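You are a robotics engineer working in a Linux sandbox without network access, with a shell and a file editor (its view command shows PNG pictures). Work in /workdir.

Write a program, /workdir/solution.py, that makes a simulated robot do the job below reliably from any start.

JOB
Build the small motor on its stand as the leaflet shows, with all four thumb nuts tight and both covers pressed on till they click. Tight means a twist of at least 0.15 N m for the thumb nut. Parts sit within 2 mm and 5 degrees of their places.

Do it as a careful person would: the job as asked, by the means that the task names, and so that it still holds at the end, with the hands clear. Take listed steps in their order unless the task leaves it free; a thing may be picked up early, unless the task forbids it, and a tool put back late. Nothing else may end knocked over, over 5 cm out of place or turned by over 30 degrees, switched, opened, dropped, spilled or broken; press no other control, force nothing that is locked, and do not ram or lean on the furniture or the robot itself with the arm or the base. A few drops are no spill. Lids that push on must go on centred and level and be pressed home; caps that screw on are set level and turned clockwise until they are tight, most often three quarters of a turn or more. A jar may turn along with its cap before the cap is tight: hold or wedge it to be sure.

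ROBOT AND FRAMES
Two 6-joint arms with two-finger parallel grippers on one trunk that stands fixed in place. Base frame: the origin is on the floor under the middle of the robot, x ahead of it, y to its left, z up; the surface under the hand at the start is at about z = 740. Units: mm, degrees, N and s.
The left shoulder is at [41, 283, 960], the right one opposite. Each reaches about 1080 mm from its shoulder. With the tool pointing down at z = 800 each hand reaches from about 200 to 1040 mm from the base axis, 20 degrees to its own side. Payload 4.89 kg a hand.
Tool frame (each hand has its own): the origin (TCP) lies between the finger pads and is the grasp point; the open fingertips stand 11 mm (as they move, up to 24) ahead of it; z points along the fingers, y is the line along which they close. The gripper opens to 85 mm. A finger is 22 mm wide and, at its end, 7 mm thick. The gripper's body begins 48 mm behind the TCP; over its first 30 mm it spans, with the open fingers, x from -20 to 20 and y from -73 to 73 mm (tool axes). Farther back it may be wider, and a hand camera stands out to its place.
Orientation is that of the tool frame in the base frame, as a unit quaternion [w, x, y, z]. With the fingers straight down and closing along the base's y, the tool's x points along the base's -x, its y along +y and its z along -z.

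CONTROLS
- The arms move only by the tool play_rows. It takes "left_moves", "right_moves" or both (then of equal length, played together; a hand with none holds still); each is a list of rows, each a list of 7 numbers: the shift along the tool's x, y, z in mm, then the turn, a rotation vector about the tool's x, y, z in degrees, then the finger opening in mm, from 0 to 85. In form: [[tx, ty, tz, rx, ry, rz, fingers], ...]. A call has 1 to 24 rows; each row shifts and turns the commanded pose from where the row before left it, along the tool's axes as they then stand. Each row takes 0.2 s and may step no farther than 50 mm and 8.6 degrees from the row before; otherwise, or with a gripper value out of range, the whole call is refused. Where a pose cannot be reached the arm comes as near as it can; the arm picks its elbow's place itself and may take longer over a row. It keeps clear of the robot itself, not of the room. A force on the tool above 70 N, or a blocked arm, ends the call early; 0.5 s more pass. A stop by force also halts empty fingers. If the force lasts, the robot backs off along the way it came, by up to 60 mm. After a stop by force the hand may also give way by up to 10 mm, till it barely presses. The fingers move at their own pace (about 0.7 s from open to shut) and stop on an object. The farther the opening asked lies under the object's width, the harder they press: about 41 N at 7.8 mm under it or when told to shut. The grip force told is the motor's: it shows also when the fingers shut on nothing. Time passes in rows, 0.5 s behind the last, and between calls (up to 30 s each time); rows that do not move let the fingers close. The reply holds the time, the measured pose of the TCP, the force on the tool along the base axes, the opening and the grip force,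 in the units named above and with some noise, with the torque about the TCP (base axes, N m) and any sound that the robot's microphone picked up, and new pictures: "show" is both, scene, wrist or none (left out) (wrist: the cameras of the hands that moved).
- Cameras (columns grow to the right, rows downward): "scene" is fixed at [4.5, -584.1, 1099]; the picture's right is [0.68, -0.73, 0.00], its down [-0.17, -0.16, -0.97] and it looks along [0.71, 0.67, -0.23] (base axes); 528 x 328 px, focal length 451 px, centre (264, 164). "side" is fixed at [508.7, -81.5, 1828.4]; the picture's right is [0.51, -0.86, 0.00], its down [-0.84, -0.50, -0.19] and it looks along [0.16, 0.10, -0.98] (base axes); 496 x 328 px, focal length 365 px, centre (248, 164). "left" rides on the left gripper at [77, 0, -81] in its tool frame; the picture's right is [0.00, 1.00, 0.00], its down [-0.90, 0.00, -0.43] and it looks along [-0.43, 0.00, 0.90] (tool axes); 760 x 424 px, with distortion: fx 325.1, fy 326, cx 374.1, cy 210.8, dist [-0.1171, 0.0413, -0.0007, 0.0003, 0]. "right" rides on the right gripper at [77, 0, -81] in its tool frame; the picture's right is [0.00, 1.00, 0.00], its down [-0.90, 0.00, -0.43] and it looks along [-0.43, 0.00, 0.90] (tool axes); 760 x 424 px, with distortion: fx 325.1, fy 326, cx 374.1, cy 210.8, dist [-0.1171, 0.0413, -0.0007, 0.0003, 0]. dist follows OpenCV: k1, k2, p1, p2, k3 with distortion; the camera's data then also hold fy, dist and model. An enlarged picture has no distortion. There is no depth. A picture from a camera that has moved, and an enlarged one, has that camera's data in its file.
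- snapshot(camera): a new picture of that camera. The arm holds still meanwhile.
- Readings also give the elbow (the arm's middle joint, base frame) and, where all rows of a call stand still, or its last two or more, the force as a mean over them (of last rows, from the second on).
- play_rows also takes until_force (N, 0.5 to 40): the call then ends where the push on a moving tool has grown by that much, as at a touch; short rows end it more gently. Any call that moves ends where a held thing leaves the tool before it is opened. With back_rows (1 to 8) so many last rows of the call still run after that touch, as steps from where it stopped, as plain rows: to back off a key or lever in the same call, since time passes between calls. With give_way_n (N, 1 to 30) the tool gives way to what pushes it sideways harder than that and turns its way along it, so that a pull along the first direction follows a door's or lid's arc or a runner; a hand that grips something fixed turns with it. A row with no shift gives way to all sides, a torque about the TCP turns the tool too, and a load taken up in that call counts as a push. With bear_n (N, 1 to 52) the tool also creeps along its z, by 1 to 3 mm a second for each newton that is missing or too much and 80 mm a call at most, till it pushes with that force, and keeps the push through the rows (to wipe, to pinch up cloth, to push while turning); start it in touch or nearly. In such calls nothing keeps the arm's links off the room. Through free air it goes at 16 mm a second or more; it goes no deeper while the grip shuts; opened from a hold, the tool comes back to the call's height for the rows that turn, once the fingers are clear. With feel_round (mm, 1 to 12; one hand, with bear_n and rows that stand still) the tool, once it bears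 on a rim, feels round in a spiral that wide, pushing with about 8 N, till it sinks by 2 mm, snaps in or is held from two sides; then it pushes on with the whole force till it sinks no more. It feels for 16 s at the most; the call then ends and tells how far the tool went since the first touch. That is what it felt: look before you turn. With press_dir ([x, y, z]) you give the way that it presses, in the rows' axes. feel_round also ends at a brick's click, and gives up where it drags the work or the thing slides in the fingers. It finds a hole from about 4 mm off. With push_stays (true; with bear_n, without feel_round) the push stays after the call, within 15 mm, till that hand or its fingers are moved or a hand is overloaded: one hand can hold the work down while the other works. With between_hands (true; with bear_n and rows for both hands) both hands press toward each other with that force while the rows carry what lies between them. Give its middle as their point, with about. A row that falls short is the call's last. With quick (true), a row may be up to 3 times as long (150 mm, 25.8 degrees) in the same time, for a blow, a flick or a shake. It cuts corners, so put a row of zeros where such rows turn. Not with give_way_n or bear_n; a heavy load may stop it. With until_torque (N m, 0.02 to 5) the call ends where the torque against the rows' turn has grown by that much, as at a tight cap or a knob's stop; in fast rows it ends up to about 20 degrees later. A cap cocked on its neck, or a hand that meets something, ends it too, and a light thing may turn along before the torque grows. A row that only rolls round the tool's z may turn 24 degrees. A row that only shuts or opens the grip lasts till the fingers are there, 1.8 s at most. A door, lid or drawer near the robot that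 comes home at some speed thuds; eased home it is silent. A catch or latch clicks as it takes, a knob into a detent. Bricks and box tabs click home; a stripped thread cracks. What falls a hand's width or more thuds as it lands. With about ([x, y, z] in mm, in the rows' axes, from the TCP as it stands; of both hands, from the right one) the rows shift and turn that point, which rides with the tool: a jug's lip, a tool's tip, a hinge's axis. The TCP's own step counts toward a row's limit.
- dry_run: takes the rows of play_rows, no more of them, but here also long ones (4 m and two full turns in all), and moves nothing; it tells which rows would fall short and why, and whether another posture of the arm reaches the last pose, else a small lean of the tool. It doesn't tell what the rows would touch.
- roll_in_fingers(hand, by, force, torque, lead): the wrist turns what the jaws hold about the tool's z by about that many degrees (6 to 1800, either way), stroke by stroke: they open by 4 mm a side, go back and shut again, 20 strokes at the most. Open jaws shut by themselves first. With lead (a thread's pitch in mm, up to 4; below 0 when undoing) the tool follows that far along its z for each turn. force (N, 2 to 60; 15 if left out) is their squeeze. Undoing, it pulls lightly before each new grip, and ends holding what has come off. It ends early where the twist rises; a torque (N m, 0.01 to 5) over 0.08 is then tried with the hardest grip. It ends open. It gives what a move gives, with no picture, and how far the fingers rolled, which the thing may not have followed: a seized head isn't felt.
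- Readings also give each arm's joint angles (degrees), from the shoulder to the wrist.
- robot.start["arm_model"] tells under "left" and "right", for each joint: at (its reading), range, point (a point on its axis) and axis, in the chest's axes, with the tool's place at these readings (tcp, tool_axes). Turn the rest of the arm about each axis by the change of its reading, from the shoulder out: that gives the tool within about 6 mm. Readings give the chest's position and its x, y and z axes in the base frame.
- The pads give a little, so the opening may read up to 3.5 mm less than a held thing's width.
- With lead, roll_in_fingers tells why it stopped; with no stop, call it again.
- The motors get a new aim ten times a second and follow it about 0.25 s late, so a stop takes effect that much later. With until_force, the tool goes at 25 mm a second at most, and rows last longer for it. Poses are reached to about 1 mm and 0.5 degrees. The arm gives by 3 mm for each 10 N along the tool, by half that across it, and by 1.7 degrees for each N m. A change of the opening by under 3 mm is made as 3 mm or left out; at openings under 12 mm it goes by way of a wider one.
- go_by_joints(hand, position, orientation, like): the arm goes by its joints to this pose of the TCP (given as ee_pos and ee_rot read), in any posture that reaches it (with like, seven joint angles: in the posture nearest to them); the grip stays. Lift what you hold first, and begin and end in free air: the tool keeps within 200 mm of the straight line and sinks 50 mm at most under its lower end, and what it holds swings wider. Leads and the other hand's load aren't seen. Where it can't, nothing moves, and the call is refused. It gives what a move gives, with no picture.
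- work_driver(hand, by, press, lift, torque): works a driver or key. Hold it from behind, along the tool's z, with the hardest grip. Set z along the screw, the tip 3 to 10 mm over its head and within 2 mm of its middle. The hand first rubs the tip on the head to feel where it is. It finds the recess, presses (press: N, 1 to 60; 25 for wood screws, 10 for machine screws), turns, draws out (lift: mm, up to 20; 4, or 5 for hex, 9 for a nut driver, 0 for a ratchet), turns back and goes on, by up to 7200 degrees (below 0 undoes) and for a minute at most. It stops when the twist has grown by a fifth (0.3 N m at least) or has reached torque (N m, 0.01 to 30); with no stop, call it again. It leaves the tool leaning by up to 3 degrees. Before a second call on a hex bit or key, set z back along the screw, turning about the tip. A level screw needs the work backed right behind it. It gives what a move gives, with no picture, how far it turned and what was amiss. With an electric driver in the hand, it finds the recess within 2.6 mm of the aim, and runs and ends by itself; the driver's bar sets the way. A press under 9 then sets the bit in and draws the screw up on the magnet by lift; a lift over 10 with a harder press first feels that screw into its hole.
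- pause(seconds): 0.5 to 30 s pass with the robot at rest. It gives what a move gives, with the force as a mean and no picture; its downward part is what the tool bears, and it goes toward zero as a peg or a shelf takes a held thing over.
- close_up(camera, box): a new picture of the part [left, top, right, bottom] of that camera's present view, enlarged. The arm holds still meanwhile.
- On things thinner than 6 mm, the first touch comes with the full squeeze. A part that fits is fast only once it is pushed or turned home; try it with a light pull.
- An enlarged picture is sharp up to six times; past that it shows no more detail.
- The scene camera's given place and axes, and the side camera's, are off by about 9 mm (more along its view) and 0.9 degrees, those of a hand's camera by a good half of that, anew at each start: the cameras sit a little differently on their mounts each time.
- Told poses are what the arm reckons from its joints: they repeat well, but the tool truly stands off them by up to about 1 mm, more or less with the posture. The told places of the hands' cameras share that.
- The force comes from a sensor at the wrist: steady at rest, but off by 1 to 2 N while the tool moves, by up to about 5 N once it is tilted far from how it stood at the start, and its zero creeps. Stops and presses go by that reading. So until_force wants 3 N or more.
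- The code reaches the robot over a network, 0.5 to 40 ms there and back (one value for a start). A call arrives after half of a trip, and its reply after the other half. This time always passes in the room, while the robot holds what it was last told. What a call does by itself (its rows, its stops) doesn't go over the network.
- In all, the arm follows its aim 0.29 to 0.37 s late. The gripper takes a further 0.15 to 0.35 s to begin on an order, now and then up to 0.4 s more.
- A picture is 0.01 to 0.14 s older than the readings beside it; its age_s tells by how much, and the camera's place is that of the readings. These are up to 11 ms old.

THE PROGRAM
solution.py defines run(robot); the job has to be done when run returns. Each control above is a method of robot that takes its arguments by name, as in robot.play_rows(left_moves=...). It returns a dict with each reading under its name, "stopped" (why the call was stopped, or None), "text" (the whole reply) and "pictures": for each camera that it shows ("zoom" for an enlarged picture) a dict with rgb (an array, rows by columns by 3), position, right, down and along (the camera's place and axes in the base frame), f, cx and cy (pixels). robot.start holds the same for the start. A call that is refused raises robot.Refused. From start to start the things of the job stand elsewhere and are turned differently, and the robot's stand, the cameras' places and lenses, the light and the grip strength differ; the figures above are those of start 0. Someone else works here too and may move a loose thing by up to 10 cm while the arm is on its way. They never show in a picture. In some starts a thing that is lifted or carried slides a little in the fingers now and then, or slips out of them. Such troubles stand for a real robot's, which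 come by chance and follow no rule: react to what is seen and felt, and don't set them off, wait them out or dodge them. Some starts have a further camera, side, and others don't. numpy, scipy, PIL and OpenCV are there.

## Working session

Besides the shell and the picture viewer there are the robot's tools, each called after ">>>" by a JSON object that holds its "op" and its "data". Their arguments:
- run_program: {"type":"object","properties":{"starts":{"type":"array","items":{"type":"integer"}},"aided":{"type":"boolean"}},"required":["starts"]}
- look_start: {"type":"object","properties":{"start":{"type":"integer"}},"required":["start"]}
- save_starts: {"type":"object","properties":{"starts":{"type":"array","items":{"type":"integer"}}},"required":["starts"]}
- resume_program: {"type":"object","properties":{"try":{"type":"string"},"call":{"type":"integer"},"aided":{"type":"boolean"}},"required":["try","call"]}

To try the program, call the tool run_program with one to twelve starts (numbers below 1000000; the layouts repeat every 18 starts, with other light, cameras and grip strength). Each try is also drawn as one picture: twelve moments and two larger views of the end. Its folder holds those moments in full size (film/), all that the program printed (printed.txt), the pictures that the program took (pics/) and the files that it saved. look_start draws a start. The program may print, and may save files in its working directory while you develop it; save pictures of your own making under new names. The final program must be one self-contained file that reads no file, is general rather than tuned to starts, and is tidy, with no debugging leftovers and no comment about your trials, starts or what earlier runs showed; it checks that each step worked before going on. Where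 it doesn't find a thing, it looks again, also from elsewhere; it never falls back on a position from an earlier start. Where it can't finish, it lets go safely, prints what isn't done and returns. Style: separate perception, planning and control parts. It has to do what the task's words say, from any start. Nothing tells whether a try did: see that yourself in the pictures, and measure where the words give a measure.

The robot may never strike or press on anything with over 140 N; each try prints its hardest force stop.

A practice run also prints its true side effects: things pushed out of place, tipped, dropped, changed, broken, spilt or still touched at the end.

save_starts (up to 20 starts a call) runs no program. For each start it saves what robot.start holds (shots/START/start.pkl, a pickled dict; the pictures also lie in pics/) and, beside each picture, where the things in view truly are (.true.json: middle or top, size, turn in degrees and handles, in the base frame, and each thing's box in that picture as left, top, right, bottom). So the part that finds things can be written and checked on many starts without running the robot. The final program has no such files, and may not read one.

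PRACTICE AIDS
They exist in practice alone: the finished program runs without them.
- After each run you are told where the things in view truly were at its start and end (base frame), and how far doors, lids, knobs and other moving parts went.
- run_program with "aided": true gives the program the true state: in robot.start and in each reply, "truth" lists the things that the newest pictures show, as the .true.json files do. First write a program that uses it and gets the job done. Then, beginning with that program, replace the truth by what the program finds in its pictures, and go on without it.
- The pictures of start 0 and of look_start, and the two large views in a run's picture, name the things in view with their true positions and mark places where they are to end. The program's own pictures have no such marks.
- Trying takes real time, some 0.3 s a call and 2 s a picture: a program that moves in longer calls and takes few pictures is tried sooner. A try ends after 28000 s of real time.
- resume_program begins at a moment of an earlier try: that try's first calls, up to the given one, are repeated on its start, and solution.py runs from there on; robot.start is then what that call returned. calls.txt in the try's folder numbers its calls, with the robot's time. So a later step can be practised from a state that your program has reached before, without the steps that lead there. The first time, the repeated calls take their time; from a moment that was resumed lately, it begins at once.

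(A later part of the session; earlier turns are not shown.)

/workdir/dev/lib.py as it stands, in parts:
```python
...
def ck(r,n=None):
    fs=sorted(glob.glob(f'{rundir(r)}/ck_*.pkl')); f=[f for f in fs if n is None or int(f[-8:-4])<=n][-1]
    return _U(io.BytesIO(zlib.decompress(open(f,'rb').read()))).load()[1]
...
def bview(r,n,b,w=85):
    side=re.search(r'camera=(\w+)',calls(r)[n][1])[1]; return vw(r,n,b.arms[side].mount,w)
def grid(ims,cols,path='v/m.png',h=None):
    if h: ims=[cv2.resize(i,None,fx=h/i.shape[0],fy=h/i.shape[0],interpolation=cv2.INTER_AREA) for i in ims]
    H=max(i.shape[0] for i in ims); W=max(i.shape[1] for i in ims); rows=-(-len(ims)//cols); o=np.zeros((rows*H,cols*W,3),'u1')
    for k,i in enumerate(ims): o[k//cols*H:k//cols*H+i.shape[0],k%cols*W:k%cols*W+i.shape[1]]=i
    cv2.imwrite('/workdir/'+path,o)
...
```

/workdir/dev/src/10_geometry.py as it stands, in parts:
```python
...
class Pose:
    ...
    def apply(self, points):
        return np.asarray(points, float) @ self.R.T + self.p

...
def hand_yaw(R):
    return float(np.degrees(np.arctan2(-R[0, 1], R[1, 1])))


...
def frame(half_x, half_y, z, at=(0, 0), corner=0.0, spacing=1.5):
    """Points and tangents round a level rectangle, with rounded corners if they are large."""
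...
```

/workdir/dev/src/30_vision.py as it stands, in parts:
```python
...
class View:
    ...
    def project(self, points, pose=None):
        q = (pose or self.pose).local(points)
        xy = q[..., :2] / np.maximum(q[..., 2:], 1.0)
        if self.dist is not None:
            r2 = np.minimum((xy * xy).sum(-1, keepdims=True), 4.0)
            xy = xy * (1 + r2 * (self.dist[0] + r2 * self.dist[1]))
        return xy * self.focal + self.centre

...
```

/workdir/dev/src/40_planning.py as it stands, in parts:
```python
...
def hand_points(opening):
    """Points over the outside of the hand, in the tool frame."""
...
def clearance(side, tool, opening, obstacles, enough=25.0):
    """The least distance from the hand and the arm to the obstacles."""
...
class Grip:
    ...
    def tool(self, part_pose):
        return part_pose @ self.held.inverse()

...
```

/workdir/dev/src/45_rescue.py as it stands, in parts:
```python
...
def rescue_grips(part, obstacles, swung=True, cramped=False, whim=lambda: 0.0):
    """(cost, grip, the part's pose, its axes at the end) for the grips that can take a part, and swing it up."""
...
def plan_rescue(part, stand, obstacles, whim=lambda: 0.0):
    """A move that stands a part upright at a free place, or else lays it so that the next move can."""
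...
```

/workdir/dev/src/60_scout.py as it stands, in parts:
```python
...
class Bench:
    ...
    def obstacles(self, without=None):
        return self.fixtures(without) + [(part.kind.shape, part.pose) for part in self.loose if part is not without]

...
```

```bash
cd /workdir && cat dev/src/20_models.py dev/src/36_fallen.py
```

```text
# =================================================================================================
# Models of the parts, the fixtures and the hand. A part's origin is the middle of its foot.
# =================================================================================================

MAT, BLACK, GREY, GOLD, RED, BLUE, GREEN, UNKNOWN = range(8)


def annulus(inner, outer, z):
    """Points spread over a level ring or disc."""
    return np.vstack([ring(r, z)[::3, :3] for r in np.linspace(inner, outer, 3)])


def panel(half_x, half_y, z, at=(0, 0)):
    """Points spread over a level rectangle."""
    return np.array([(at[0] + x, at[1] + y, z) for x in np.linspace(-half_x, half_x, 7)
                     for y in np.linspace(-half_y, half_y, 7)])


def wall(radius, low, high):
    """Points spread over the side of a cylinder."""
    return np.vstack([ring(radius, z)[::3, :3] for z in np.linspace(low, high, 3)])


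def surround(half_x, half_y=None):
    """Points on the bench round a part."""
    return (ring(half_x, 0)[::2] if half_y is None else frame(half_x, half_y, 0, spacing=5))[:, :3]


def mark(face, half_u, half_v, is_dark):
    """Points over a patterned face, the way it looks, and which of the points are dark."""
    u, v = np.mgrid[-half_u:half_u + 0.1:0.6, -half_v:half_v + 0.1:0.6].reshape(2, -1)
    return face.apply(np.column_stack([u, v, 0 * u])), face.R[:, 2], is_dark(u, v)


def side_marks(half_y, half_u, half_v, is_dark):
    """The same pattern in the middle of both long faces of a box 26 mm high."""
    faces = [upright((0, 0, 13), yaw) @ Pose((0, -half_y, 0), turn(x=90)) for yaw in (0, 180)]
    return [mark(face, half_u, half_v, is_dark) for face in faces]


def box_shape(half_x, half_y, height, more=(), under=()):
    posts = [line((x, y, 1), (x, y, height - 1)) for x in (-half_x + 0.15, half_x - 0.15)
             for y in (-half_y + 0.15, half_y - 0.15)]
    rims = [frame(half_x - 0.1, half_y - 0.1, z, corner=0.8, spacing=0.8) for z in (0.2, height - 0.2)]
    return Shape(rims + posts + list(more), [Block(half_x, half_y, 0, height)], under)


@dataclass(eq=False)
class Kind:
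    """A kind of part: how it looks and how it is held."""
    name: str
    count: int
    shape: Shape
    height: float
    radius: float  # of the circle that holds its footprint
    patches: list  # (points, colours, least share of the points that show one of the colours)
    widths: tuple  # between the pads, for a grip along its x and along its y; one value if round
    depth: float  # how far below its top the fingertips go where there is room
    period: float = 0.0  # the turn after which its outline repeats; 0 if round

    @property
    def bulk(self):
        """About how wide it looks, whichever way it lies."""
        return 1.15 * (self.radius ** 2 * self.height * (2.0 if self.period else np.pi)) ** (1 / 3)

    @property
    def middle(self):
        return UP * self.height / 2

    def corners(self):
        return np.vstack([solid.hull() for solid in self.shape.solids])

    @property
    def size(self):
        return np.ptp(self.corners, axis=0)

    def around(self, middle, R):
        """The pose, turned by R, that has the part's middle at this point."""
        return Pose(middle - R @ self.middle, R)

    def lowest(self, pose):
        return pose.apply(self.corners)[:, 2].min()

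    def highest(self, pose):
        return pose.apply(self.corners)[:, 2].max()


RODS = [(35.0, 35.0), (35.0, -35.0), (-35.0, -35.0), (-35.0, 35.0)]
SCREWS = [(x, y) for x in (-6, 0, 6) for y in (-4, 4)]

BLOCK = Kind("terminal block", 1, box_shape(10, 9, 24, [ring(2, 24.6, at)[::2] for at in SCREWS]), 24.8, 13.5,
             [(frame(8.7, 7.7, 24)[:, :3], (GREEN,), 0.45),
              (np.array([(*at, 24.6) for at in SCREWS]), (GREY, MAT), 0.3), (surround(15, 14), (MAT,), 0.5)],
             (20.0, 18.0), 17.0, 180.0)
CAPACITOR = Kind("capacitor", 1, box_shape(13, 9, 26), 26.0, 16.0,
                 [(panel(11, 7, 26), (GOLD,), 0.9), (frame(13.2, 9.2, 22, spacing=3)[:, :3], (GOLD,), 0.0),
                  (surround(18, 14), (MAT,), 0.5)], (26.0, 18.0), 17.0, 180.0)
LID = Kind("terminal box lid", 1, box_shape(29.6, 14.3, 26, under=[frame(27.7, 12.3, 0, spacing=1.5)]), 26.0, 33.0,
           [(panel(27, 12, 26), (GREY,), 0.9), (surround(35, 20), (MAT,), 0.6)], (59.2, 28.6), 16.0, 180.0)
BEARING = Kind("bearing", 2,
               Shape([ring(13.25, 9.6), ring(8.5, 9.6), ring(6.75, 10), ring(15.3, 10), ring(16, 9.2),
                      ring(16, 0.7)], [Tube(16, 0, 9.6, 6.1)], [ring(r, 0) for r in (6.75, 8.5, 13.25)]), 10.0, 16.0,
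               [(annulus(10, 12, 10), (RED,), 0.6), (annulus(1, 4, 10), (BLACK, MAT, GREY), 0.6),
                (surround(22), (MAT,), 0.5)], (32.0,), 8.0)
STATOR = Kind("stator", 1,
              Shape([ring(37, 62.7), ring(39.7, 63), ring(20.4, 46)],
                    [Tube(41, 0, 60, 37.2), Tube(39.8, 0, 62.8, 37.2), Tube(37, 0, 46, 20.5), Tube(33, 46, 57, 24)]),
              64.0, 42.0,
              [(ring(38, 62.8)[:, :3], (BLUE,), 0.4), (annulus(26, 30, 58), (RED, GOLD, GREY, BLACK), 0.7),
               (surround(50), (MAT,), 0.5)], (82.5,), 24.0)
ROTOR = Kind("rotor", 1,
             Shape([ring(3.9, 132), ring(5, 130.8), ring(5.9, 114.4), ring(8.5, 94.2), ring(16.5, 82.1),
                    ring(20, 76), ring(19.9, 45)],
                   [Tube(5, 114, 131, outline=True), Tube(6, 94, 114, outline=True),
                    Tube(8.6, 82, 94, outline=True), Tube(16.5, 41, 82), Tube(20, 45, 76, outline=True),
                    Tube(6, 0, 40, outline=True)], [ring(6, 1), ring(8.5, 39.5), ring(16.5, 40.5)]), 132.0, 20.0,
             [(annulus(10.5, 15.5, 82.3), (GREY,), 0.7), (wall(20.3, 50, 72), (BLACK, GREY, MAT), 0.0),
              (ring(24, 77)[::2, :3], (MAT,), 0.5), (annulus(1, 3, 132), (GREY, BLACK), 0.5)], (10.0,), 15.0)
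SHIELD = Kind("rear end shield", 1,
              Shape([frame(44, 44, 11, corner=8, spacing=2), frame(44, 44, 3, corner=8, spacing=3),
                     ring(6.8, 21.6), ring(19.9, 23), ring(20.6, 22)] + [ring(2.7, 11, at) for at in RODS],
                    [Block(44, 44, 3, 11, corner=8), Tube(20.6, 11, 22.5, 6.9), Tube(35, 0, 3)]), 23.0, 59.0,
              [(frame(39, 39, 11, corner=14, spacing=4)[:, :3], (GREY,), 0.85), (annulus(10, 18, 23), (GREY,), 0.8),
               (annulus(0.5, 3, 22), (BLACK, MAT), 0.3), (surround(51, 51), (MAT,), 0.6)], (41.0, 41.0), 10.0, 90.0)
SLEEVE = Kind("spacer sleeve", 4,
              Shape([ring(6.1, 12), ring(6.45, 11.5), ring(2.85, 11.2), ring(6.45, 0.4)],
                    [Tube(6.45, 0, 11.7, 2.9, outline=True)], [ring(2.85, 0.8), ring(6.1, 0)]), 12.0, 6.5,
              [(annulus(1, 4.5, 12), (BLACK,), 0.8), (wall(6.6, 4, 9), (BLACK,), 0.0),
               (surround(11.5), (MAT,), 0.7)], (12.9,), 9.0)
NUT = Kind("thumb nut", 4,
           Shape([ring(2.85, 9.1), ring(3.55, 10), ring(10.2, 10), ring(10.7, 9.3), ring(10.7, 0.5)],
                 [Tube(10.7, 0, 9.6, 2.9, outline=True)], [ring(3.55, 0), ring(10.2, 0)]), 10.0, 11.0,
           [(annulus(5, 9, 10), (GOLD,), 0.8), (surround(15.5), (MAT,), 0.7)], (21.4,), 8.0)
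WHEEL = Kind("encoder wheel", 1,
             Shape([ring(5.05, 13.4), ring(8.4, 14), ring(9, 13.3), ring(16.9, 1.5), ring(9, 1.5)],
                   [Tube(9, 1.5, 13.6, 5.1, outline=True), Tube(17, 0, 1.5, 5.1)], [ring(5.05, 0), ring(16.9, 0)]), 14.0, 17.0,
             [(annulus(6.3, 7.7, 14), (GOLD,), 0.6), (annulus(11, 15.5, 1.5), (GREY, BLACK), 0.6),
              (surround(22), (MAT,), 0.5)], (18.0,), 10.0)
COVER = Kind("encoder cover", 1,
             Shape([ring(21.9, 36.3), ring(23.45, 34.8), ring(23.45, 0.6)], [Tube(23.45, 0.5, 35, outline=True)],
                   [ring(21.1, 0)]), 36.0, 23.5,
             [(annulus(4, 20, 36), (BLACK, GREY), 0.85), (wall(23.7, 6, 30), (BLACK,), 0.0),
              (surround(30), (MAT,), 0.6)],
             (46.9,), 19.0)
KINDS = [STATOR, SHIELD, ROTOR, COVER, LID, CAPACITOR, BEARING, WHEEL, BLOCK, NUT, SLEEVE]
BOXES = (BLOCK, CAPACITOR, LID)
EITHER_WAY_UP = (BEARING, STATOR, SLEEVE, NUT)
WAISTS = {SLEEVE: 8.5, NUT: 6.5, BEARING: 6.5, WHEEL: 0.75, ROTOR: 61.0}  # where a lying part is held, if off its middle

# What tells a fallen part's top from its foot: screws, the words of a label, a warning sign, an open mouth.
WORDS = [(-7.3, 3.1, 1.3), (-2.4, 3.1, 1.5), (4.75, 3.1, 3.45), (-3.2, -3.4, 4.7), (5.4, -3.4, 1.8)]
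COVER_RIM = ring(22.3, 0)[:, :3]
MARKS = {
    BLOCK: [mark(Pose(UP * 24.4), 8.4, 6.6, lambda u, v: np.all([np.hypot(u - a, v - b) > 2 for a, b in SCREWS], 0))],
    CAPACITOR: side_marks(9, 9.6, 6.6,
                          lambda u, v: np.any([(abs(u - a) < half) & (abs(v - b) < 2.1) for a, b, half in WORDS], 0)),
    LID: side_marks(14.3, 8.4, 7.2, lambda u, v: (v > -6.8) & (abs(u) < 0.58 * (6.7 - v))),
    COVER: [(np.vstack([0.87 * COVER_RIM, COVER_RIM]), -UP, np.repeat([True, False], len(COVER_RIM)))]}

# The stand's origin is the middle of the front end shield's upper face; the terminal box lies toward -x.
STAND_HEIGHT = 44.4
BOX_X = -72.1
ROD_TOP = 96.0
ROD_SOLIDS = [Tube(2.5, 0, ROD_TOP - 1.5, at=at, outline=True) for at in RODS]
BASE_PLATE, FRONT_PLATE = Block(95, 75, -STAND_HEIGHT, -34.4, (-25, 0)), Block(44, 44, -8, 0, corner=8)
BOLTS = [Tube(6, -34.4, -30.5, at=(x, y)) for x in (-110, 60) for y in (-65, 65)]
STAND = Shape([frame(44, 44, 0, corner=8, spacing=2), ring(7.1, 0), ring(17.05, 7.5), ring(19.9, 7.4),
               ring(35.4, 2.5)] + [ring(1.6, ROD_TOP - 0.2, at) for at in RODS],
              [BASE_PLATE, Block(51, 51, -STAND_HEIGHT, -3), FRONT_PLATE, Tube(20, 0, 7.4, 16.5),
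               Block(15, 30, -8, 0, (BOX_X, 0)), Block(12, 27.4, 0, 8.7, (BOX_X, 0))] + ROD_SOLIDS + BOLTS)
PLAIN = [BASE_PLATE, FRONT_PLATE, SHIELD.shape.solids[0]]  # on their tops a fallen part stands out
ROD_TIP = Shape([ring(1.6, 12.0 - 0.2)], [Tube(1.6, 0, 11.5)])  # in the frame of a nut that is home
PITCH = 0.8
MOTOR_BOUNDS = Block(48, 48, -5, ROD_TOP).hull()
STAND_PATCHES = [(annulus(22, 40, 0), (GREY,), 0.8), (panel(7, 22, 8, (BOX_X, 0)), (BLACK,), 0.6),
                 (np.vstack([panel(1, 8, -3, (47.5 * s, 38 * t)) for s in (-1, 1) for t in (-1, 1)]
                            + [panel(8, 1, -3, (38 * s, 47.5 * t)) for s in (-1, 1) for t in (-1, 1)]),
                  (RED, GOLD), 0.4)]

POST = Kind("rotor rest", 1,
            Shape([ring(6, 43.3), ring(16, 43.3), frame(30, 30, 3)], [Tube(16, 0, 43, 6), Block(30, 30, 0, 3)]),
            43.3, 43.0,
            [(annulus(8.5, 14, 43.3), (GREY,), 0.8), (frame(25, 25, 3, spacing=4)[:, :3], (GREY,), 0.8),
             (annulus(0.5, 3, 43.3), (BLACK, MAT), 0.3), (surround(36, 36), (MAT,), 0.5)], (32.0,), 0.0, 90.0)

# The leaflet is a tent; its origin is the middle of the foot of its front, which leans back along +x.
LEAFLET_FRONT = Pose(R=turn(y=30.0))
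LEAFLET_SHEET = Shape([], [Block(3, 217, -5, 312, (3, 0))])
LEAFLET_FLOOR = Shape([], [Block(150, 217, 0, 8, (160, 0))])
LEAFLET_PATCHES = [
    (LEAFLET_FRONT.apply([(0, y, 4) for y in range(-205, 206, 10)]), (GREY,), 0.6),
    (LEAFLET_FRONT.apply([(0, y, z) for y in (-208, 208) for z in range(10, 120, 8)]), (GREY,), 0.6),
    (LEAFLET_FRONT.apply([(0, y, z) for y in range(-200, 201, 25) for z in (20, 45, 70)]), (GREY,), 0.5),
    (np.array([(-7.0, y, 0) for y in range(-225, 226, 10)]), (MAT,), 0.6),
    (np.array([(x, y, 0.0) for x in (0, 4, 8, 12) for y in (-230, -224, 224, 230)]), (MAT,), 0.0)]

CAMERA_MOUNT = Pose((77.0, 0.0, -81.0), turn(y=-25.5) @ turn(z=90.0))  # in the tool frame, as told


def hand_solids(opening):
    """The gripper's pads, finger links, body and camera, in the tool frame."""
    half, tip, solids = opening / 2, fingertip(opening), []
    for s in (-1, 1):
        solids += [Block(11, 3.75, tip - 37.5, tip, (0, s * (half + 3.75))),
                   Block(8, 4, tip - 38, tip - 7, (0, s * (half + 11))),
                   Block(14, 15, tip - 58, tip - 37, (0, s * (half + 17)))]
    reach = max(half + 32, 62)
    return solids + [Block(20, max(half + 14, 22), -70, tip - 39), Block(14, reach, -100, tip - 52),
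                     Block(20, 43, -100, -66), Tube(39, -150, -92), Block(14, 20, -115, -80, (-40, 0)),
                     Block(17, 16, -108, -73, (79, 0)), Block(18, 12, -118, -92, (50, 0))]


def pad_shape(opening):
    """The bright side faces of the two pads, as the hand's own camera sees them."""
    half, tip, edges = opening / 2, fingertip(opening), []
    for s in (-1, 1):
        edges += [line((11, s * (half + y), tip - 34), (11, s * (half + y), tip - 6), 1.0) for y in (1.55, 6.8)]
        edges += [line((11, s * (half + 2), tip - z), (11, s * (half + 6.4), tip - z), 0.4) for z in (2.25, 36.3)]
    return Shape(edges, [Block(1, 1, -1, 0)])


# =================================================================================================
# Perception: parts that have fallen
# =================================================================================================

def landing(view, pixel, things, height):
    """The point on a pixel's ray that is so high above the bench, or above what stands on it."""
    points = view.pose.p + unit(view.rays(pixel)) * np.arange(60.0, 1200.0)[:, None]
    room = np.min([shape.distance(pose.local(points - UP * height)) for shape, pose in things], axis=0)
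    return points[np.argmax((room < 0) | (points[:, 2] < TABLE_Z + height))]


def odd_pixels(view, things):
    """Marks what is neither the bench nor one of the known things."""
    colours, light = colour_map(view), colour_offsets(view)[2]
    solids = sorted(((solid, pose) for shape, pose in things for solid in shape.solids),
                    key=lambda thing: thing[1].apply(thing[0].hull())[:, 2].max())
    covered = np.zeros(colours.shape, np.uint8)
    for number, (solid, pose) in enumerate(solids, 2):
        paint(covered, view, pose.apply(solid.hull()), 1, int(2 * view.scale(pose.p)) + 1)
        if any(solid is other for other in PLAIN):
            top = frame(solid.half_x - 3, solid.half_y - 3, solid.high, solid.at, solid.corner, 8)[:, :3]
            paint(covered, view, pose.apply(top), number, 1)
    odd = (covered == 0) & (colours != MAT) & (bench_top(colours) > 0)
    for number in np.unique(covered[covered > 1]):
        face = covered == number
        odd |= face & (np.isin(colours, (GOLD, RED, GREEN, BLUE)) | (abs(light - np.median(light[face])) > 0.8))
    return odd & (colours != UNKNOWN)


def strays(view, things, kind):
    """The middles of the odd blobs in a picture that may be a part of this kind, the likeliest first."""
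    scale = view.focal[0] / (view.pose.p[2] - TABLE_Z)
    odd, colours = odd_pixels(view, things).astype(np.uint8), colour_map(view)
    for operation, size in ((cv2.MORPH_OPEN, 2.0), (cv2.MORPH_CLOSE, 3.0), (cv2.MORPH_OPEN, 4.0)):
        odd = cv2.morphologyEx(odd, operation, cv2.getStructuringElement(cv2.MORPH_ELLIPSE, (int(size * scale) + 1,) * 2))
    _, labels, stats, centres = cv2.connectedComponentsWithStats(odd)
    found = []
    for number, centre in enumerate(centres[1:], 1):
        size = np.sqrt(stats[number, cv2.CC_STAT_AREA]) / view.scale(view.on_level(centre, TABLE_Z)) / kind.bulk
        share = np.isin(colours[labels == number], kind.patches[0][1]).mean()
        if 0.4 < size < 1.9 and (share > 0.04 or kind is WHEEL):
            found.append((abs(np.log(size)) - share, landing(view, centre, things, 0.35 * kind.bulk)))
    return [middle for _, middle in sorted(found, key=lambda f: f[0])]


def lies(kind):
    """The ways in which a part may come to rest, as turns from upright; upside down looks much like upright."""
    if kind.period:
        return [turn(), turn(x=90), turn(y=90)]
    return [turn(y=tilt) for tilt in ((0, 124, 180) if kind is WHEEL else (0, 90))]


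def sweep(view, shape, pose, shifts, step):
    """How well a shape's edges match the picture with its pose shifted by each of the shifts."""
    across = np.linalg.svd((pose.p - view.pose.p)[None])[2][1:]
    cells, back = np.unique(np.round(shifts @ across.T / step), axis=0, return_inverse=True)
    points, normals = edges_in_view(view, shape, pose)
    if len(points) < 12:
        return np.zeros(len(shifts))
    poses = [pose.shifted(step * cell @ across) for cell in cells]
    return edge_scores(view, points, normals, poses, 0.55 * step)[back.ravel()]


def rough_poses(views, kind, middle, step):
    """For each lie, the poses round a point whose edges match all views best."""
    reach = 9 + kind.bulk / 4
    grid = np.mgrid[-reach:reach:0.7 * step, -reach:reach:0.7 * step, -13:13:0.7 * step].reshape(3, -1).T
    shifts, swing = grid[np.linalg.norm(grid, axis=1) < reach], 110 * step / np.hypot(kind.radius, kind.height / 2)
    for lie in lies(kind):
        span, found = kind.period or 360.0 * (abs(lie[2, 2]) < 0.9), []
        for yaw in np.linspace(0, span, int(span / swing) + 1, endpoint=False):
            pose = kind.around(middle, turn(z=yaw) @ lie)
            scores = sum(sweep(view, kind.shape, pose, shifts, step) for view in views)
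            scores[kind.lowest(pose) + shifts[:, 2] < TABLE_Z - 2 - step / 2] = 0
            found.append((scores.max(), pose.shifted(shifts[scores.argmax()])))
        scores = np.array([score for score, _ in found])
        peaks = np.flatnonzero((scores >= np.roll(scores, 1)) & (scores >= np.roll(scores, -1)))
        yield from (found[k][1] for k in peaks[np.argsort(-scores[peaks])[:2]] if scores[k] > 0)


def fit_freely(views, kind, guess, step):
    """Refines a part's place and lie."""
    middle = Pose(guess.apply(kind.middle))
    fit = fit_edges(lambda x: [(v, v.pose, kind.shape, middle.nudged(x) @ middle.inverse() @ guess) for v in views],
                    (3, 3, 3, 8, 8, 8), np.geomspace(1.5 * step, 0.6, 6))
    fit.pose = middle.nudged(fit.values) @ middle.inverse() @ guess
    return fit


def look_alikes(kind, pose):
    """The poses in which the part takes up about the same room as in this one."""
    turns = Rotation.create_group("O").as_matrix() if kind.period else [turn(), turn(x=180)]
    return [kind.around(pose.apply(kind.middle), pose.R @ R) for R in turns
            if np.abs(np.abs(R) @ kind.size - kind.size).max() < 3 and (R[:, 0].sum() > 0 or not kind.period)]


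def marks_match(views, kind, pose):
    """How well the part's marks show where this pose puts them, up to 1; 0.4 if none would show."""
    matches = []
    for view, (points, normal, dark) in itertools.product(views, MARKS.get(kind, [])):
        points = pose.apply(points)
        facing = unit(view.pose.p - points.mean(0)) @ pose.R @ normal
        if facing > 0.2 and unhidden(view, points[::9], view.screens, 0.0).mean() > 0.8:
            tones = read_pixels(view.tones(0.45 * view.scale(pose.p)), view.project(points))
            matches.append(max((tones[~dark].mean(0) - tones[dark].mean(0)) * dark.std() / (tones.std(0) + 0.05)))
    return np.mean(matches) if matches else 0.4


def fit_fallen(views, kind, middle, guesses=()):
    """How a part lies near a point, from views of it from several sides; None if there is nothing to fit."""
    step = np.clip(kind.bulk / 10, 1.3, 3.0)
    fits = [fit_freely(views, kind, pose, step) for pose in [*guesses, *rough_poses(views, kind, middle, step)]]
    for fit in sorted(fits, key=lambda f: -f.support)[:2]:
        fits += [fit_freely(views, kind, pose, step / 2) for pose in look_alikes(kind, fit.pose)]
    return max(fits, key=lambda f: f.support + 0.7 * marks_match(views, kind, f.pose), default=None)


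def shows_its_colour(views, kind, pose):
    found = np.concatenate([colour_map(view)[silhouette(view, kind, pose)] for view in views])
    return np.isin(found, kind.patches[0][1]).sum() > 0.12 * len(found)


def at_rest(kind, pose, stand):
    """A fitted pose made exact, where the part plainly lies on the bench or on the stand's base plate."""
    if kind in EITHER_WAY_UP and pose.tilt > 90:
        pose = look_alikes(kind, pose)[1]
    middle = pose.apply(kind.middle)
    on_plate = BASE_PLATE.distance(stand.local(middle) * (1, 1, 0) + UP * BASE_PLATE.high) <= 0.1
    level = stand.p[2] + BASE_PLATE.high if on_plate else TABLE_Z
    for guess in (kind.around(middle, squared(pose.R, 2, kind.period)), pose):
        if angle_between(guess.R, pose.R) < 8 and abs(kind.lowest(guess) - level) < 3:
            return guess.raised(level - kind.lowest(guess))
    return pose
```

```bash
cd /workdir && cat dev/x8.py dev/x6.py dev/which.py && for s in 0 1 2 3 4 5 6 7 8 9 10 11; do echo "== $s: $(wc -l < runs/022_start$s/log.txt)"; grep -E "TROUBLE|TUMBLE|RESULT|tumbl" runs/022_start$s/log.txt | cut -c1-170; done
```

```text
def tumble(b,kind,rng):
    bench=b.bench; plans=[]
    for part in bench.likeliest(kind):
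        for leans in ((36.,),(22.,),(8.,0.)):
            for spot in free_spots(kind.radius+20,vec(bench.stand.p[0]-90,part.pose.p[1],TABLE_Z),bench.stand,bench.obstacles(part),4):
                if not any(plans): plans.append(plan_carry(part,upright(spot),ANY_YAW[1::2],bench.obstacles(part),leans=leans))
    plan=first_of(plans)
    if not plan: return False
    b.pick(plan); arm=b.arm; grip=plan.grip; at=plan.goal.p
    for k in range(30):
        t=Pose((*at[:2],rng.uniform(775,860) if kind not in (ROTOR,) else 860),hand_down(rng.uniform(-160,160),-55+k))
        if reaches(arm.side,t) and reaches(arm.side,t.raised(940-t.p[2])) and clearance(arm.side,t,85,bench.obstacles())>10: break
    else: t=grip.aloft(plan.goal)
    arm.move(grip.aloft(arm.tool@grip.held),t.raised(max(grip.aloft(plan.goal).p[2],940)-t.p[2]),step=30)
    arm.move(t)
    arm.set_opening(85,rest=3)
    return True
def right(b):
    n=0
    while any(not p.stands for p in b.bench.loose):
        b.moves+=1; n+=1
        checkpoint(b,'rescue')
        if b.moves>6: raise Stuck('too many')
        plan=first_of(plan_rescue(p,b.bench.stand,b.bench.obstacles(p),lambda:b.chance.random()*2*max(b.moves-3,0)) for p in b.bench.loose if not p.stands)
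        if not plan: raise Stuck('no plan')
        b.pick(plan); b.set_down(plan.goal)
ORDER=[SLEEVE,COVER,LID,ROTOR,NUT,BLOCK,WHEEL,CAPACITOR,SLEEVE,BEARING,LID,COVER]
def main(b):
    s=which(b)
    if b.bench.stand is None: b.get_ready(); checkpoint(b,'ready')
    rng=np.random.default_rng(s); out=[]
    for kind in (ORDER[s%12],ORDER[(s+5)%12]):
        for k in range(2):
            try:
                if not tumble(b,kind,rng): break
            except Trouble as e: note('TROUBLE in tumble',e)
            b.bench.letdowns=[]
            b.recover()
            lie=[round(p.pose.tilt) for p in b.bench.loose if not p.stands]
            note('TUMBLED',kind,lie,'missing',b.bench.missing())
            if lie or b.bench.missing(): break
        try:
            b.persist(4,lambda seat:right(b),Seat(kind,(0,0,0),0)); out.append((kind.name,lie,b.moves,[k.name for k in b.bench.missing()]))
        except Stuck as e: out.append((kind.name,lie,str(e))); break
        note('RESULT',out[-1])
    print(out); b.withdraw()
def main(b):
    # all steps but the screwing; parts that fail are skipped where the rest can go on
    Builder.run_down=lambda s,seat: None
    ROUNDS.clear()
    if b.bench.stand is None: b.get_ready(); checkpoint(b,'ready')
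    out=[]
    for seat in SEATS:
        if seat in b.bench.fitted: continue
        try: b.fit(seat)
        except Stuck as e:
            note('STUCK',e); out.append(str(e))
            if seat.kind in (BEARING,STATOR,ROTOR,SHIELD): break
            if seat not in b.bench.fitted: b.bench.fitted.append(seat)
    print(out)
    for a in b.arms.values(): b.park(a)
_STARTS={3: (634, 275, 1062, 611, -316, 1051), 8: (524, 200, 1112, 523, -199, 1085), 5: (533, 174, 1066, 546, -270, 1032), 17: (637, 315, 1104, 538, -157, 1052), 9: (591, 244, 1112, 587, -148, 1032), 2: (631, 323, 1056, 561, -286, 1026), 11: (537, 161, 1029, 669, -304, 1044), 13: (670, 328, 1028, 569, -171, 1078), 6: (606, 260, 1102, 643, -199, 1083), 14: (485, 376, 1018, 558, -54, 1076), 7: (499, 257, 1064, 610, -201, 1069), 0: (515, 222, 1080, 553, -286, 1108), 10: (539, 153, 1108, 702, -364, 1019), 15: (542, 143, 1118, 672, -367, 1079), 12: (642, 400, 1079, 617, -186, 1015), 16: (529, 185, 1093, 556, -281, 1078), 4: (529, 184, 1041, 508, -236, 1116), 1: (645, 206, 1057, 520, -209, 1124)}
def which(b):
    r=b.arm.robot.start; p=vec(*r["left_ee_pos"],*r["right_ee_pos"]); return min(_STARTS,key=lambda s:np.abs(p-_STARTS[s]).sum())
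== 0: 95
[54] TUMBLED spacer sleeve (90) missing ()
[62] TROUBLE spacer sleeve it slipped out of the fingers at [737.42 -38.73 928.38] 
[93] RESULT (spacer sleeve (90) 2 ())
[103] TROUBLE in tumble it slipped out of the fingers
[112] TUMBLED terminal block (90) missing ()
[123] TROUBLE terminal block it slipped out of the fingers at [659.85 250.1  841.67] 
[139] TROUBLE terminal block something was in the way at [628.9  198.03 774.17] 
[155] TROUBLE terminal block something was in the way at [628.9  197.89 774.36] 
[206] RESULT (terminal block (90) 3 (terminal block))
== 1: 87
[55] TUMBLED encoder cover (180) missing ()
[115] RESULT (encoder cover (180) 3 ())
[139] TUMBLED encoder wheel () missing ()
[165] TUMBLED encoder wheel (124) missing ()
[208] RESULT (encoder wheel (124) 2 ())
== 2: 58
[53] TUMBLED terminal box lid () missing ()
[76] TUMBLED terminal box lid (90) missing ()
[99] RESULT (terminal box lid (90) 1 ())
[121] TUMBLED capacitor (90) missing ()
[143] RESULT (capacitor (90) 1 ())
== 3: 81
[53] TUMBLED rotor (90) missing ()
[61] TROUBLE rotor it slipped out of the fingers at [610.83 209.33 970.49] 
[102] RESULT (rotor (90) 1 (rotor))
[161] TUMBLED spacer sleeve (90) missing (rotor)
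[184] RESULT (spacer sleeve (90) 1 (rotor))
== 4: 56
[56] TUMBLED thumb nut () missing ()
[78] TUMBLED thumb nut (90) missing ()
[100] RESULT (thumb nut (90) 1 ())
[121] TUMBLED bearing () missing ()
[143] TUMBLED bearing () missing ()
[143] RESULT (bearing () 0 ())
== 5: 49
[53] TUMBLED terminal block (90) missing ()
[75] RESULT (terminal block (90) 1 ())
[96] TUMBLED terminal box lid (90) missing ()
[118] RESULT (terminal box lid (90) 1 ())
== 6: 107
[146] TUMBLED encoder wheel () missing (encoder wheel)
[146] RESULT (encoder wheel () 0 (encoder wheel))
[269] TUMBLED encoder cover (180) missing (encoder wheel)
[331] RESULT (encoder cover (180) 3 (encoder wheel))
== 7: 47
[54] TUMBLED capacitor (90) missing ()
[75] RESULT (capacitor (90) 1 ())
[99] TUMBLED spacer sleeve (90) missing ()
[120] RESULT (spacer sleeve (90) 1 ())
== 8: 68
[62] TUMBLED spacer sleeve (90) missing ()
[83] RESULT (spacer sleeve (90) 1 ())
[107] TUMBLED encoder cover (180) missing ()
[169] RESULT (encoder cover (180) 3 ())
== 9: 46
[53] TUMBLED bearing () missing ()
[76] TUMBLED bearing () missing ()
[76] RESULT (bearing () 0 ())
[99] TUMBLED terminal box lid () missing ()
[104] TROUBLE in tumble it isn't where it was
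[114] TUMBLED terminal box lid () missing ()
[114] RESULT (terminal box lid () 0 ())
== 10: 65
[54] TUMBLED terminal box lid (180) missing ()
[97] RESULT (terminal box lid (180) 2 ())
[162] TUMBLED rotor () missing (rotor)
[162] RESULT (rotor () 0 (rotor))
== 11: 58
[62] TUMBLED encoder cover (90) missing ()
[100] RESULT (encoder cover (90) 2 ())
[124] TUMBLED thumb nut (90) missing ()
[145] RESULT (thumb nut (90) 1 ())
```

```bash
cd /workdir && sed -n 52,95p runs/022_start0/log.txt | cut -c1-260; cat dev/pm.py; sed -n 1,80p dev/lib.py
```

```text
[119]  shut 25.20 [-0.2 -0.4  0.5] [-0.48 -0.18 -0.16]
[120]  gripped [ 0.32  0.14 -0.35  0.   -0.13  0.  ] 0.81 143
[122]  load [-0.23  0.17 -0.22  0.04  0.12 -0.32] 0.87 142
[123] TROUBLE terminal block it slipped out of the fingers at [659.85 250.1  841.67] 
[123] CHECKPOINT trouble real 680.42 cpu 43.63
[126] looked [659.85 250.1 ] missing (terminal block) clues ((terminal block [632. 198. 748.]))
[133]  inspected terminal block [631.95 198.33 748.09] 3 views (<[636.19 209.32 749.06] r[-86.49  23.16 -23.13]> 91.26 0.66 636 True)
[133]   -> (<[636.19 209.32 749.  ] r[ -29.26 -110.63  110.63]> 90.00 False)
[133] CHECKPOINT rescue real 728.62 cpu 51.66
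[133] plan terminal block LAYS left lean -10 width 24.00 depth 12 tilt 90.00 90.00 <[629.38 198.93 767.55] r[  2.59   9.78 -29.55]> <[659.97 250.84 767.55] r[  2.62   9.77 -29.92]> 6.47
[135]  on bench <[636.05 208.14 748.17] r[ -28.71 -111.02  111.02]> 0.67 168
[138]  on bench <[635.57 208.52 748.17] r[ -28.53 -111.15  111.15]> 0.63 199
[139] TROUBLE terminal block something was in the way at [628.9  198.03 774.17] 
[139] CHECKPOINT trouble real 770.24 cpu 52.67
[142] looked [628.9  198.03] missing (terminal block) clues ((terminal block [633. 199. 748.]))
[149]  inspected terminal block [632.6  199.34 747.97] 3 views (<[636.08 209.17 748.8 ] r[-85.93  22.78 -23.73]> 91.93 0.64 634 True)
[149]   -> (<[636.09 209.17 749.  ] r[ -29.42 -110.52  110.52]> 90.00 False)
[149] CHECKPOINT rescue real 821.95 cpu 60.84
[149] plan terminal block LAYS left lean -10 width 24.00 depth 12 tilt 90.00 90.00 <[629.24 198.81 767.55] r[  2.6    9.77 -29.73]> <[659.97 250.84 767.55] r[  2.62   9.77 -29.92]> 6.47
[151]  on bench <[636.32 208.55 748.17] r[ -29.16 -110.7   110.7 ]> 0.62 169
[154]  on bench <[635.62 208.55 748.17] r[ -28.69 -111.03  111.03]> 0.66 199
[155] TROUBLE terminal block something was in the way at [628.9  197.89 774.36] 
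[155] CHECKPOINT trouble real 863.31 cpu 61.87
[158] looked [628.9  197.89] missing (terminal block) clues ((terminal block [633. 199. 748.]))
[160] looked [650.62 100.42] missing (terminal block) clues ((terminal block [632. 200. 748.]))
[162] looked [720.62 240.42] missing (terminal block) clues ((terminal block [631. 199. 748.]))
[164] looked [530.62 250.42] missing (terminal block) clues ((terminal block [634. 195. 748.]))
[166] looked [730.62 300.42] missing (terminal block) clues ((terminal block [632. 197. 748.]))
[173]  inspected terminal block [678.52  86.14 794.05] 3 views (<[678.2   72.88 782.89] r[-68.92  69.37  70.04]> 89.67 0.82 198 False)
[175] looked [720.62 -39.58] missing (terminal block) clues ()
[177] looked [530.62 -49.58] missing (terminal block) clues ((terminal block [632. 200. 748.]))
[179] looked [880.62 380.42] missing (terminal block) clues ()
[182] looked [730.62 -99.58] missing (terminal block) clues ()
[185] looked [720.62 520.42] missing (terminal block) clues ((terminal block [636. 205. 748.]))
[187] looked [530.62 540.42] missing (terminal block) clues ()
[190] looked [ 880.62 -179.58] missing (terminal block) clues ()
[193] looked [880.62 620.42] missing (terminal block) clues ()
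[196] looked [ 720.62 -319.58] missing (terminal block) clues ()
[198] looked [ 530.62 -339.58] missing (terminal block) clues ()
[201] looked [690.62 800.42] missing (terminal block) clues ()
[204] looked [ 880.62 -419.58] missing (terminal block) clues ()
[206] looked [ 690.62 -599.58] missing (terminal block) clues ()
[206] RESULT (terminal block (90) 3 (terminal block))
[207] END real 1080.32 cpu 73.10
"""pm.py RUN calls... [-c cols] [-s scale] : montage of the program's pictures by call number (turned upright)"""
import argparse,glob
from mont import mont
a=argparse.ArgumentParser(); a.add_argument('run'); a.add_argument('ids',nargs='+'); a.add_argument('-c',type=int,default=3); a.add_argument('-s',type=float,default=.6); a.add_argument('-o',default='m')
a=a.parse_args(); d=sorted(glob.glob(f'/workdir/runs/{a.run}*'))[0]; fs=[]
for i in a.ids:
    lo,hi=(map(int,i.split('-')) if '-' in i else (int(i),int(i)))
    for k in range(lo,hi+1): fs+=glob.glob(f'{d}/p{k:04d}.png')
mont(fs,f'/workdir/v/{a.o}.png',min(a.c,len(fs)),True,a.s)
import glob,pickle,sys,os,json
sys.path.insert(0,'/workdir/dev')
from mont import mont
for f in sorted(glob.glob('/workdir/dev/src/*.py')): exec(compile(open(f).read(),f,'exec'))
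np.set_printoptions(precision=2,suppress=True,linewidth=170)
def note(*a): pass
def checkpoint(*a): pass
def rundir(r): return sorted(glob.glob(f'/workdir/runs/{r}*'))[0]
def pic(r,n):
    d=pickle.load(open(f'{rundir(r)}/p{n:04d}.cam','rb')); d['rgb']=cv2.imread(f'{rundir(r)}/p{n:04d}.png')[...,::-1].copy(); return d
def loadpic(path):
    d=json.load(open(path[:-4]+'.json')); d={k:(np.array(v) if isinstance(v,list) else v) for k,v in d.items()}
    d['rgb']=cv2.imread(path)[...,::-1].copy(); return d
def draw(view,items,crop=None,zoom=1,gain=1):
    im=np.clip(view.rgb[...,::-1]*float(gain),0,255).astype('u1')
    im=cv2.resize(im,None,fx=zoom,fy=zoom,interpolation=cv2.INTER_CUBIC); allp=[]
    for shape,pose in items:
        P,N=edges_in_view(view,shape,pose); px=(view.project(pose.apply(P))+.5)*zoom-.5; allp.append(px)
        for u in px: cv2.circle(im,(int(u[0]*16),int(u[1]*16)),12,(255,0,255),-1,cv2.LINE_AA,4)
    if crop and len(np.vstack(allp)):
        a=np.vstack(allp); lo=np.maximum(a.min(0)-crop,0).astype(int); hi=(a.max(0)+crop).astype(int); im=im[lo[1]:hi[1],lo[0]:hi[0]]
    return im
def heat(views,poses,fn,A,B,blur=0.12,occl=None):
    """score of edges fn(a,b) over a grid; returns array"""
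    H=np.zeros((len(B),len(A)))
    for v,pose in zip(views,poses):
        sg=max(blur*v.scale(pose.p),1.0); im=v.tones(sg)
        for j,b in enumerate(B):
            S=np.stack([fn(a,b) for a in A])
            px=v.project(pose.apply(S[...,:3])); t=unit(v.project(pose.apply(S[...,:3]+.1*S[...,3:]))-px); n=t[...,::-1]*(1,-1)
            g=np.linalg.norm(read_pixels(im,px+n*sg*.7)-read_pixels(im,px-n*sg*.7),axis=-1)*v.shows(px)
            H[j]+=(g/(g+.4)).sum(1)/np.maximum(v.shows(px).sum(1),1)
    return H/len(views)
def peaks(H,A,B,n=12):
    m=(H==ndimage.maximum_filter(H,5)); j,i=np.nonzero(m); o=np.argsort(-H[j,i])[:n]
    return ' '.join(f'({A[i[k]]:.2f},{B[j[k]]:.2f}):{H[j[k],i[k]]:.2f}' for k in o)
_a=np.radians(np.arange(0,360,4.))
def circ(r,z): return np.column_stack([r*np.cos(_a),r*np.sin(_a),z+0*_a,-np.sin(_a),np.cos(_a),0*_a])
def sq(h,z,c=10,hy=None):
    t=np.linspace(-1,1,24); o=[]; hy=hy or h
    for s in(-1,1):
        o.append(np.column_stack([t*(h-c),0*t+s*hy,0*t+z,0*t+1,0*t,0*t])); o.append(np.column_stack([0*t+s*h,t*(hy-c),0*t+z,0*t,0*t+1,0*t]))
    return np.vstack(o)
PAL=np.array([(60,110,60),(0,0,0),(200,200,200),(0,200,255),(0,0,255),(255,60,0),(0,255,0),(120,60,120)],'u1')
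def hand_screen(v,w): return (Shape([],hand_solids(w)[:8]),v.told@CAMERA_MOUNT.inverse())
import re
def mounts(r):
    o={}
    for l in open(f'{rundir(r)}/log.txt'):
        m=re.search(r'joint (\w+) <\[(.*?)\] r\[(.*?)\]> \S+ <\[(.*?)\] r\[(.*?)\]>',l)
        if m:
            v=[np.array(g.split(),float) for g in m.groups()[1:]]; o[m[1]]=(Pose(v[0],turn(*v[1])),Pose(v[2],turn(*v[3])))
    return o
def vw(r,n,mount,w=85):
    v=View(pic(r,n),mount); v.tool=v.told@CAMERA_MOUNT.inverse(); v.screens=[(Shape([],hand_solids(w)[:8]),v.tool)]; return v
import io,zlib
class _U(pickle.Unpickler):
    def persistent_load(self,k): return None if k[0] in('robot','refused') else np.zeros(k[1],'u1') if k[0]=='img' else {**{('k',k.name):k for k in KINDS+[POST]},**{('s',i):s for i,s in enumerate(SEATS)}}[k]
    def find_class(self,m,n): return globals()[n] if n in globals() and not m.startswith('numpy') else super().find_class(m,n)
def ck(r,n=None):
    fs=sorted(glob.glob(f'{rundir(r)}/ck_*.pkl')); f=[f for f in fs if n is None or int(f[-8:-4])<=n][-1]
    return _U(io.BytesIO(zlib.decompress(open(f,'rb').read()))).load()[1]
def calls(r):
    o={}
    for l in open(f'{rundir(r)}/replies.txt'):
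        m=re.match(r'\[(\d+)\] (\w+) (.*)',l)
        if m: o[int(m[1])]=(m[2],m[3])
    return o
def bview(r,n,b,w=85):
    side=re.search(r'camera=(\w+)',calls(r)[n][1])[1]; return vw(r,n,b.arms[side].mount,w)
def grid(ims,cols,path='v/m.png',h=None):
    if h: ims=[cv2.resize(i,None,fx=h/i.shape[0],fy=h/i.shape[0],interpolation=cv2.INTER_AREA) for i in ims]
    H=max(i.shape[0] for i in ims); W=max(i.shape[1] for i in ims); rows=-(-len(ims)//cols); o=np.zeros((rows*H,cols*W,3),'u1')
    for k,i in enumerate(ims): o[k//cols*H:k//cols*H+i.shape[0],k%cols*W:k%cols*W+i.shape[1]]=i
    cv2.imwrite('/workdir/'+path,o)
def label(im,t,y=14):
    cv2.putText(im,t,(2,y),0,.5,(0,0,0),3); cv2.putText(im,t,(2,y),0,.5,(0,255,255)); return im
```

```bash
cd /workdir && python dev/pm.py 022_start0 129 131 133 135 138 142 -c 3 -s 0.6; grep -E "^\[(136|137|138|139|140)\]" runs/022_start0/replies.txt | cut -c1-500; python - <<'E'
import pickle
d=pickle.load(open('/workdir/runs/022_start0/p0138.cam','rb'))
print(d.keys())
for k,v in d.items():
    if k=='truth':
        for t in v: print(t)
E
```

```text
[136] play_rows real=3.1 left_moves=3x[-16.23  -0.89  87.11   0.47   0.06  -0.87]38.0
[137] play_rows real=7.1 left_moves=12x[-9.48  0.1  50.02 -0.13 -0.16 -0.09]38.0 until_force=8
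[138] close_up real=2.2 camera=left box=[284, 212, 479, 322]
[139] play_rows real=5.0 left_moves=5x[-2.71  0.39 22.22 -0.09 -0.16 -0.3 ]38.0 until_force=6
[140] play_rows real=5.0 left_moves=6x[  27.43   -0.35 -151.36    0.      0.      0.  ]38.0
dict_keys(['position', 'right', 'down', 'along', 'f', 'cx', 'cy', 'age_s', 'truth'])
{'name': 'ball bearing', 'centre': [567.0, -41.0, 745.0], 'size': [31.0, 31.0, 10.0], 'yaw': 26.0, 'tilt': 0, 'foot_top_z': [740.0, 750.0]}
{'name': 'finned stator', 'centre': [737.0, 394.0, 772.0], 'size': [83.0, 83.0, 64.0], 'yaw': -17.0, 'tilt': 0, 'foot_top_z': [740.0, 804.0]}
{'name': 'motor rotor', 'centre': [570.0, 223.0, 806.0], 'size': [40.0, 40.0, 132.0], 'yaw': -127.0, 'tilt': 0, 'foot_top_z': [740.0, 872.0]}
{'name': 'ball bearing', 'centre': [582.0, 116.0, 745.0], 'size': [31.0, 31.0, 10.0], 'yaw': -163.0, 'tilt': 0, 'foot_top_z': [740.0, 750.0]}
{'name': 'rear end shield', 'centre': [839.0, -100.0, 751.0], 'size': [88.0, 88.0, 23.0], 'yaw': -90.0, 'tilt': 0, 'foot_top_z': [740.0, 763.0]}
{'name': 'spacer sleeve', 'centre': [808.0, -314.0, 746.0], 'size': [12.0, 12.0, 12.0], 'yaw': 121.0, 'tilt': 0, 'foot_top_z': [740.0, 752.0]}
{'name': 'spacer sleeve', 'centre': [862.0, 113.0, 746.0], 'size': [12.0, 12.0, 12.0], 'yaw': -128.0, 'tilt': 0, 'foot_top_z': [740.0, 752.0]}
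{'name': 'spacer sleeve', 'centre': [885.0, 56.0, 746.0], 'size': [12.0, 12.0, 12.0], 'yaw': 59.0, 'tilt': 0, 'foot_top_z': [740.0, 752.0]}
{'name': 'spacer sleeve', 'centre': [725.0, -48.0, 746.0], 'size': [12.0, 12.0, 12.0], 'yaw': -135.0, 'tilt': 0, 'foot_top_z': [740.0, 752.0]}
{'name': 'encoder wheel', 'centre': [682.0, -260.0, 747.0], 'size': [33.0, 33.0, 14.0], 'yaw': -139.0, 'tilt': 0, 'foot_top_z': [740.0, 754.0]}
{'name': 'run capacitor', 'centre': [730.0, 310.0, 753.0], 'size': [26.0, 18.0, 26.0], 'yaw': -88.0, 'tilt': 0, 'foot_top_z': [740.0, 766.0]}
{'name': 'terminal block', 'centre': [630.0, 198.0, 749.0], 'size': [20.0, 18.0, 25.0], 'yaw': -29.0, 'tilt': 90, 'foot_top_z': [740.0, 758.0]}
{'name': 'thumb nut', 'centre': [644.0, -133.0, 745.0], 'size': [21.0, 21.0, 10.0], 'yaw': 153.0, 'tilt': 0, 'foot_top_z': [740.0, 750.0]}
{'name': 'thumb nut', 'centre': [644.0, -86.0, 745.0], 'size': [21.0, 21.0, 10.0], 'yaw': 78.0, 'tilt': 0, 'foot_top_z': [740.0, 750.0]}
{'name': 'thumb nut', 'centre': [630.0, -176.0, 745.0], 'size': [21.0, 21.0, 10.0], 'yaw': -109.0, 'tilt': 0, 'foot_top_z': [740.0, 750.0]}
{'name': 'thumb nut', 'centre': [731.0, -155.0, 745.0], 'size': [21.0, 21.0, 10.0], 'yaw': -176.0, 'tilt': 0, 'foot_top_z': [740.0, 750.0]}
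```

View /workdir/v/m.png

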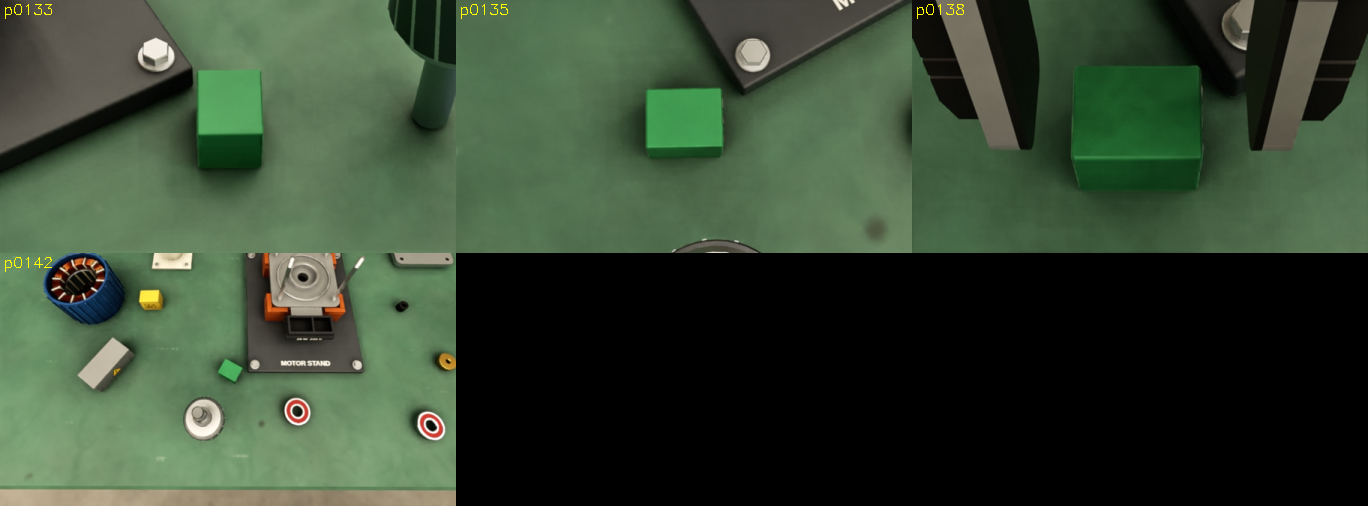

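```bash
cd /workdir && cat > /tmp/a.py <<'E'
import sys; sys.path.insert(0,'/workdir/dev')
from lib import *
import lib
lib.rundir=lambda r: f'/workdir/runs/{r}'
r='022_start0'
b=ck(r,133)
print(b.bench.stand,b.arms['left'].stand)
ims=[]
for n,w in ((131,85),(133,85),(135,38),(138,38)):
    v=bview(r,n,b,w); st=b.arms['left'].stand
    im=v.rgb[...,::-1].copy()
    for z in (-34.4,-44.4):
        P=frame(95,75,z,(-25,0),spacing=1)[:,:3]
        for u in v.project(st.apply(P)): 
            if 0<u[0]<2000 and 0<u[1]<2000: cv2.circle(im,(int(u[0]),int(u[1])),1,(255,0,255),-1)
    if n==138:
        for u in v.project(v.tool.apply(hand_points(38))):
            if 0<u[0]<2000 and 0<u[1]<2000: cv2.circle(im,(int(u[0]),int(u[1])),2,(0,255,255),-1)
    ims.append(im)
grid(ims,2)
part=[p for p in b.bench.loose if not p.stands][0]
pl=plan_rescue(part,b.bench.stand,b.bench.obstacles(part))
t=pl.grip.tool(pl.source); print(t, clearance('left',t,38,b.bench.obstacles(part)))
for c,g,p,R in itertools.islice(rescue_grips(part,b.bench.obstacles(part),False),12): print(round(c,1),g.side,g.lean,g.width,g.play,hand_yaw(g.tool(p).R),clearance(g.side,g.tool(p),g.opening,b.bench.obstacles(part)))
print([ (round(c,1),g.lean) for c,g,p,R in itertools.islice(rescue_grips(part,b.bench.obstacles(part),True),12)])
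E
python /tmp/a.py; sed -n 1,221p dev/src/10_geometry.py | grep -n "class \|^def " 
```

```text
<lib.Pose object at 0x7f7b33113410> <lib.Pose object at 0x7f7b3310c890>
26:def vec(*values):
30:def turn(x=0.0, y=0.0, z=0.0):
35:def turn_vector(R):
39:def wrap(angle, period=360.0):
43:def unit(v):
47:def angle_between(A, B):
51:def squared(R, axis, boxy):
59:def first_of(options):
63:class Pose:
101:def upright(p, yaw=0.0):
105:def hand_down(yaw=0.0, lean=0.0):
110:def hand_yaw(R):
114:def fingertip(opening):
123:def ring(radius, z, at=(0, 0), arc=(0, 360)):
131:def line(a, b, spacing=1.5):
139:def frame(half_x, half_y, z, at=(0, 0), corner=0.0, spacing=1.5):
151:def prism_distance(across, z, low, high):
158:class Tube:
186:class Block:
210:class Shape:Traceback (most recent call last):
  File "/tmp/a.py", line 10, in <module>
    v=bview(r,n,b,w); st=b.arms['left'].stand
  File "/workdir/dev/lib.py", line 70, in bview
    side=re.search(r'camera=(\w+)',calls(r)[n][1])[1]; return vw(r,n,b.arms[side].mount,w)
         ~~~~~~~~~~~~~~~~~~~~~~~~~~~~~~~~~~~~~~~~~^^^
TypeError: 'NoneType' object is not subscriptable
```

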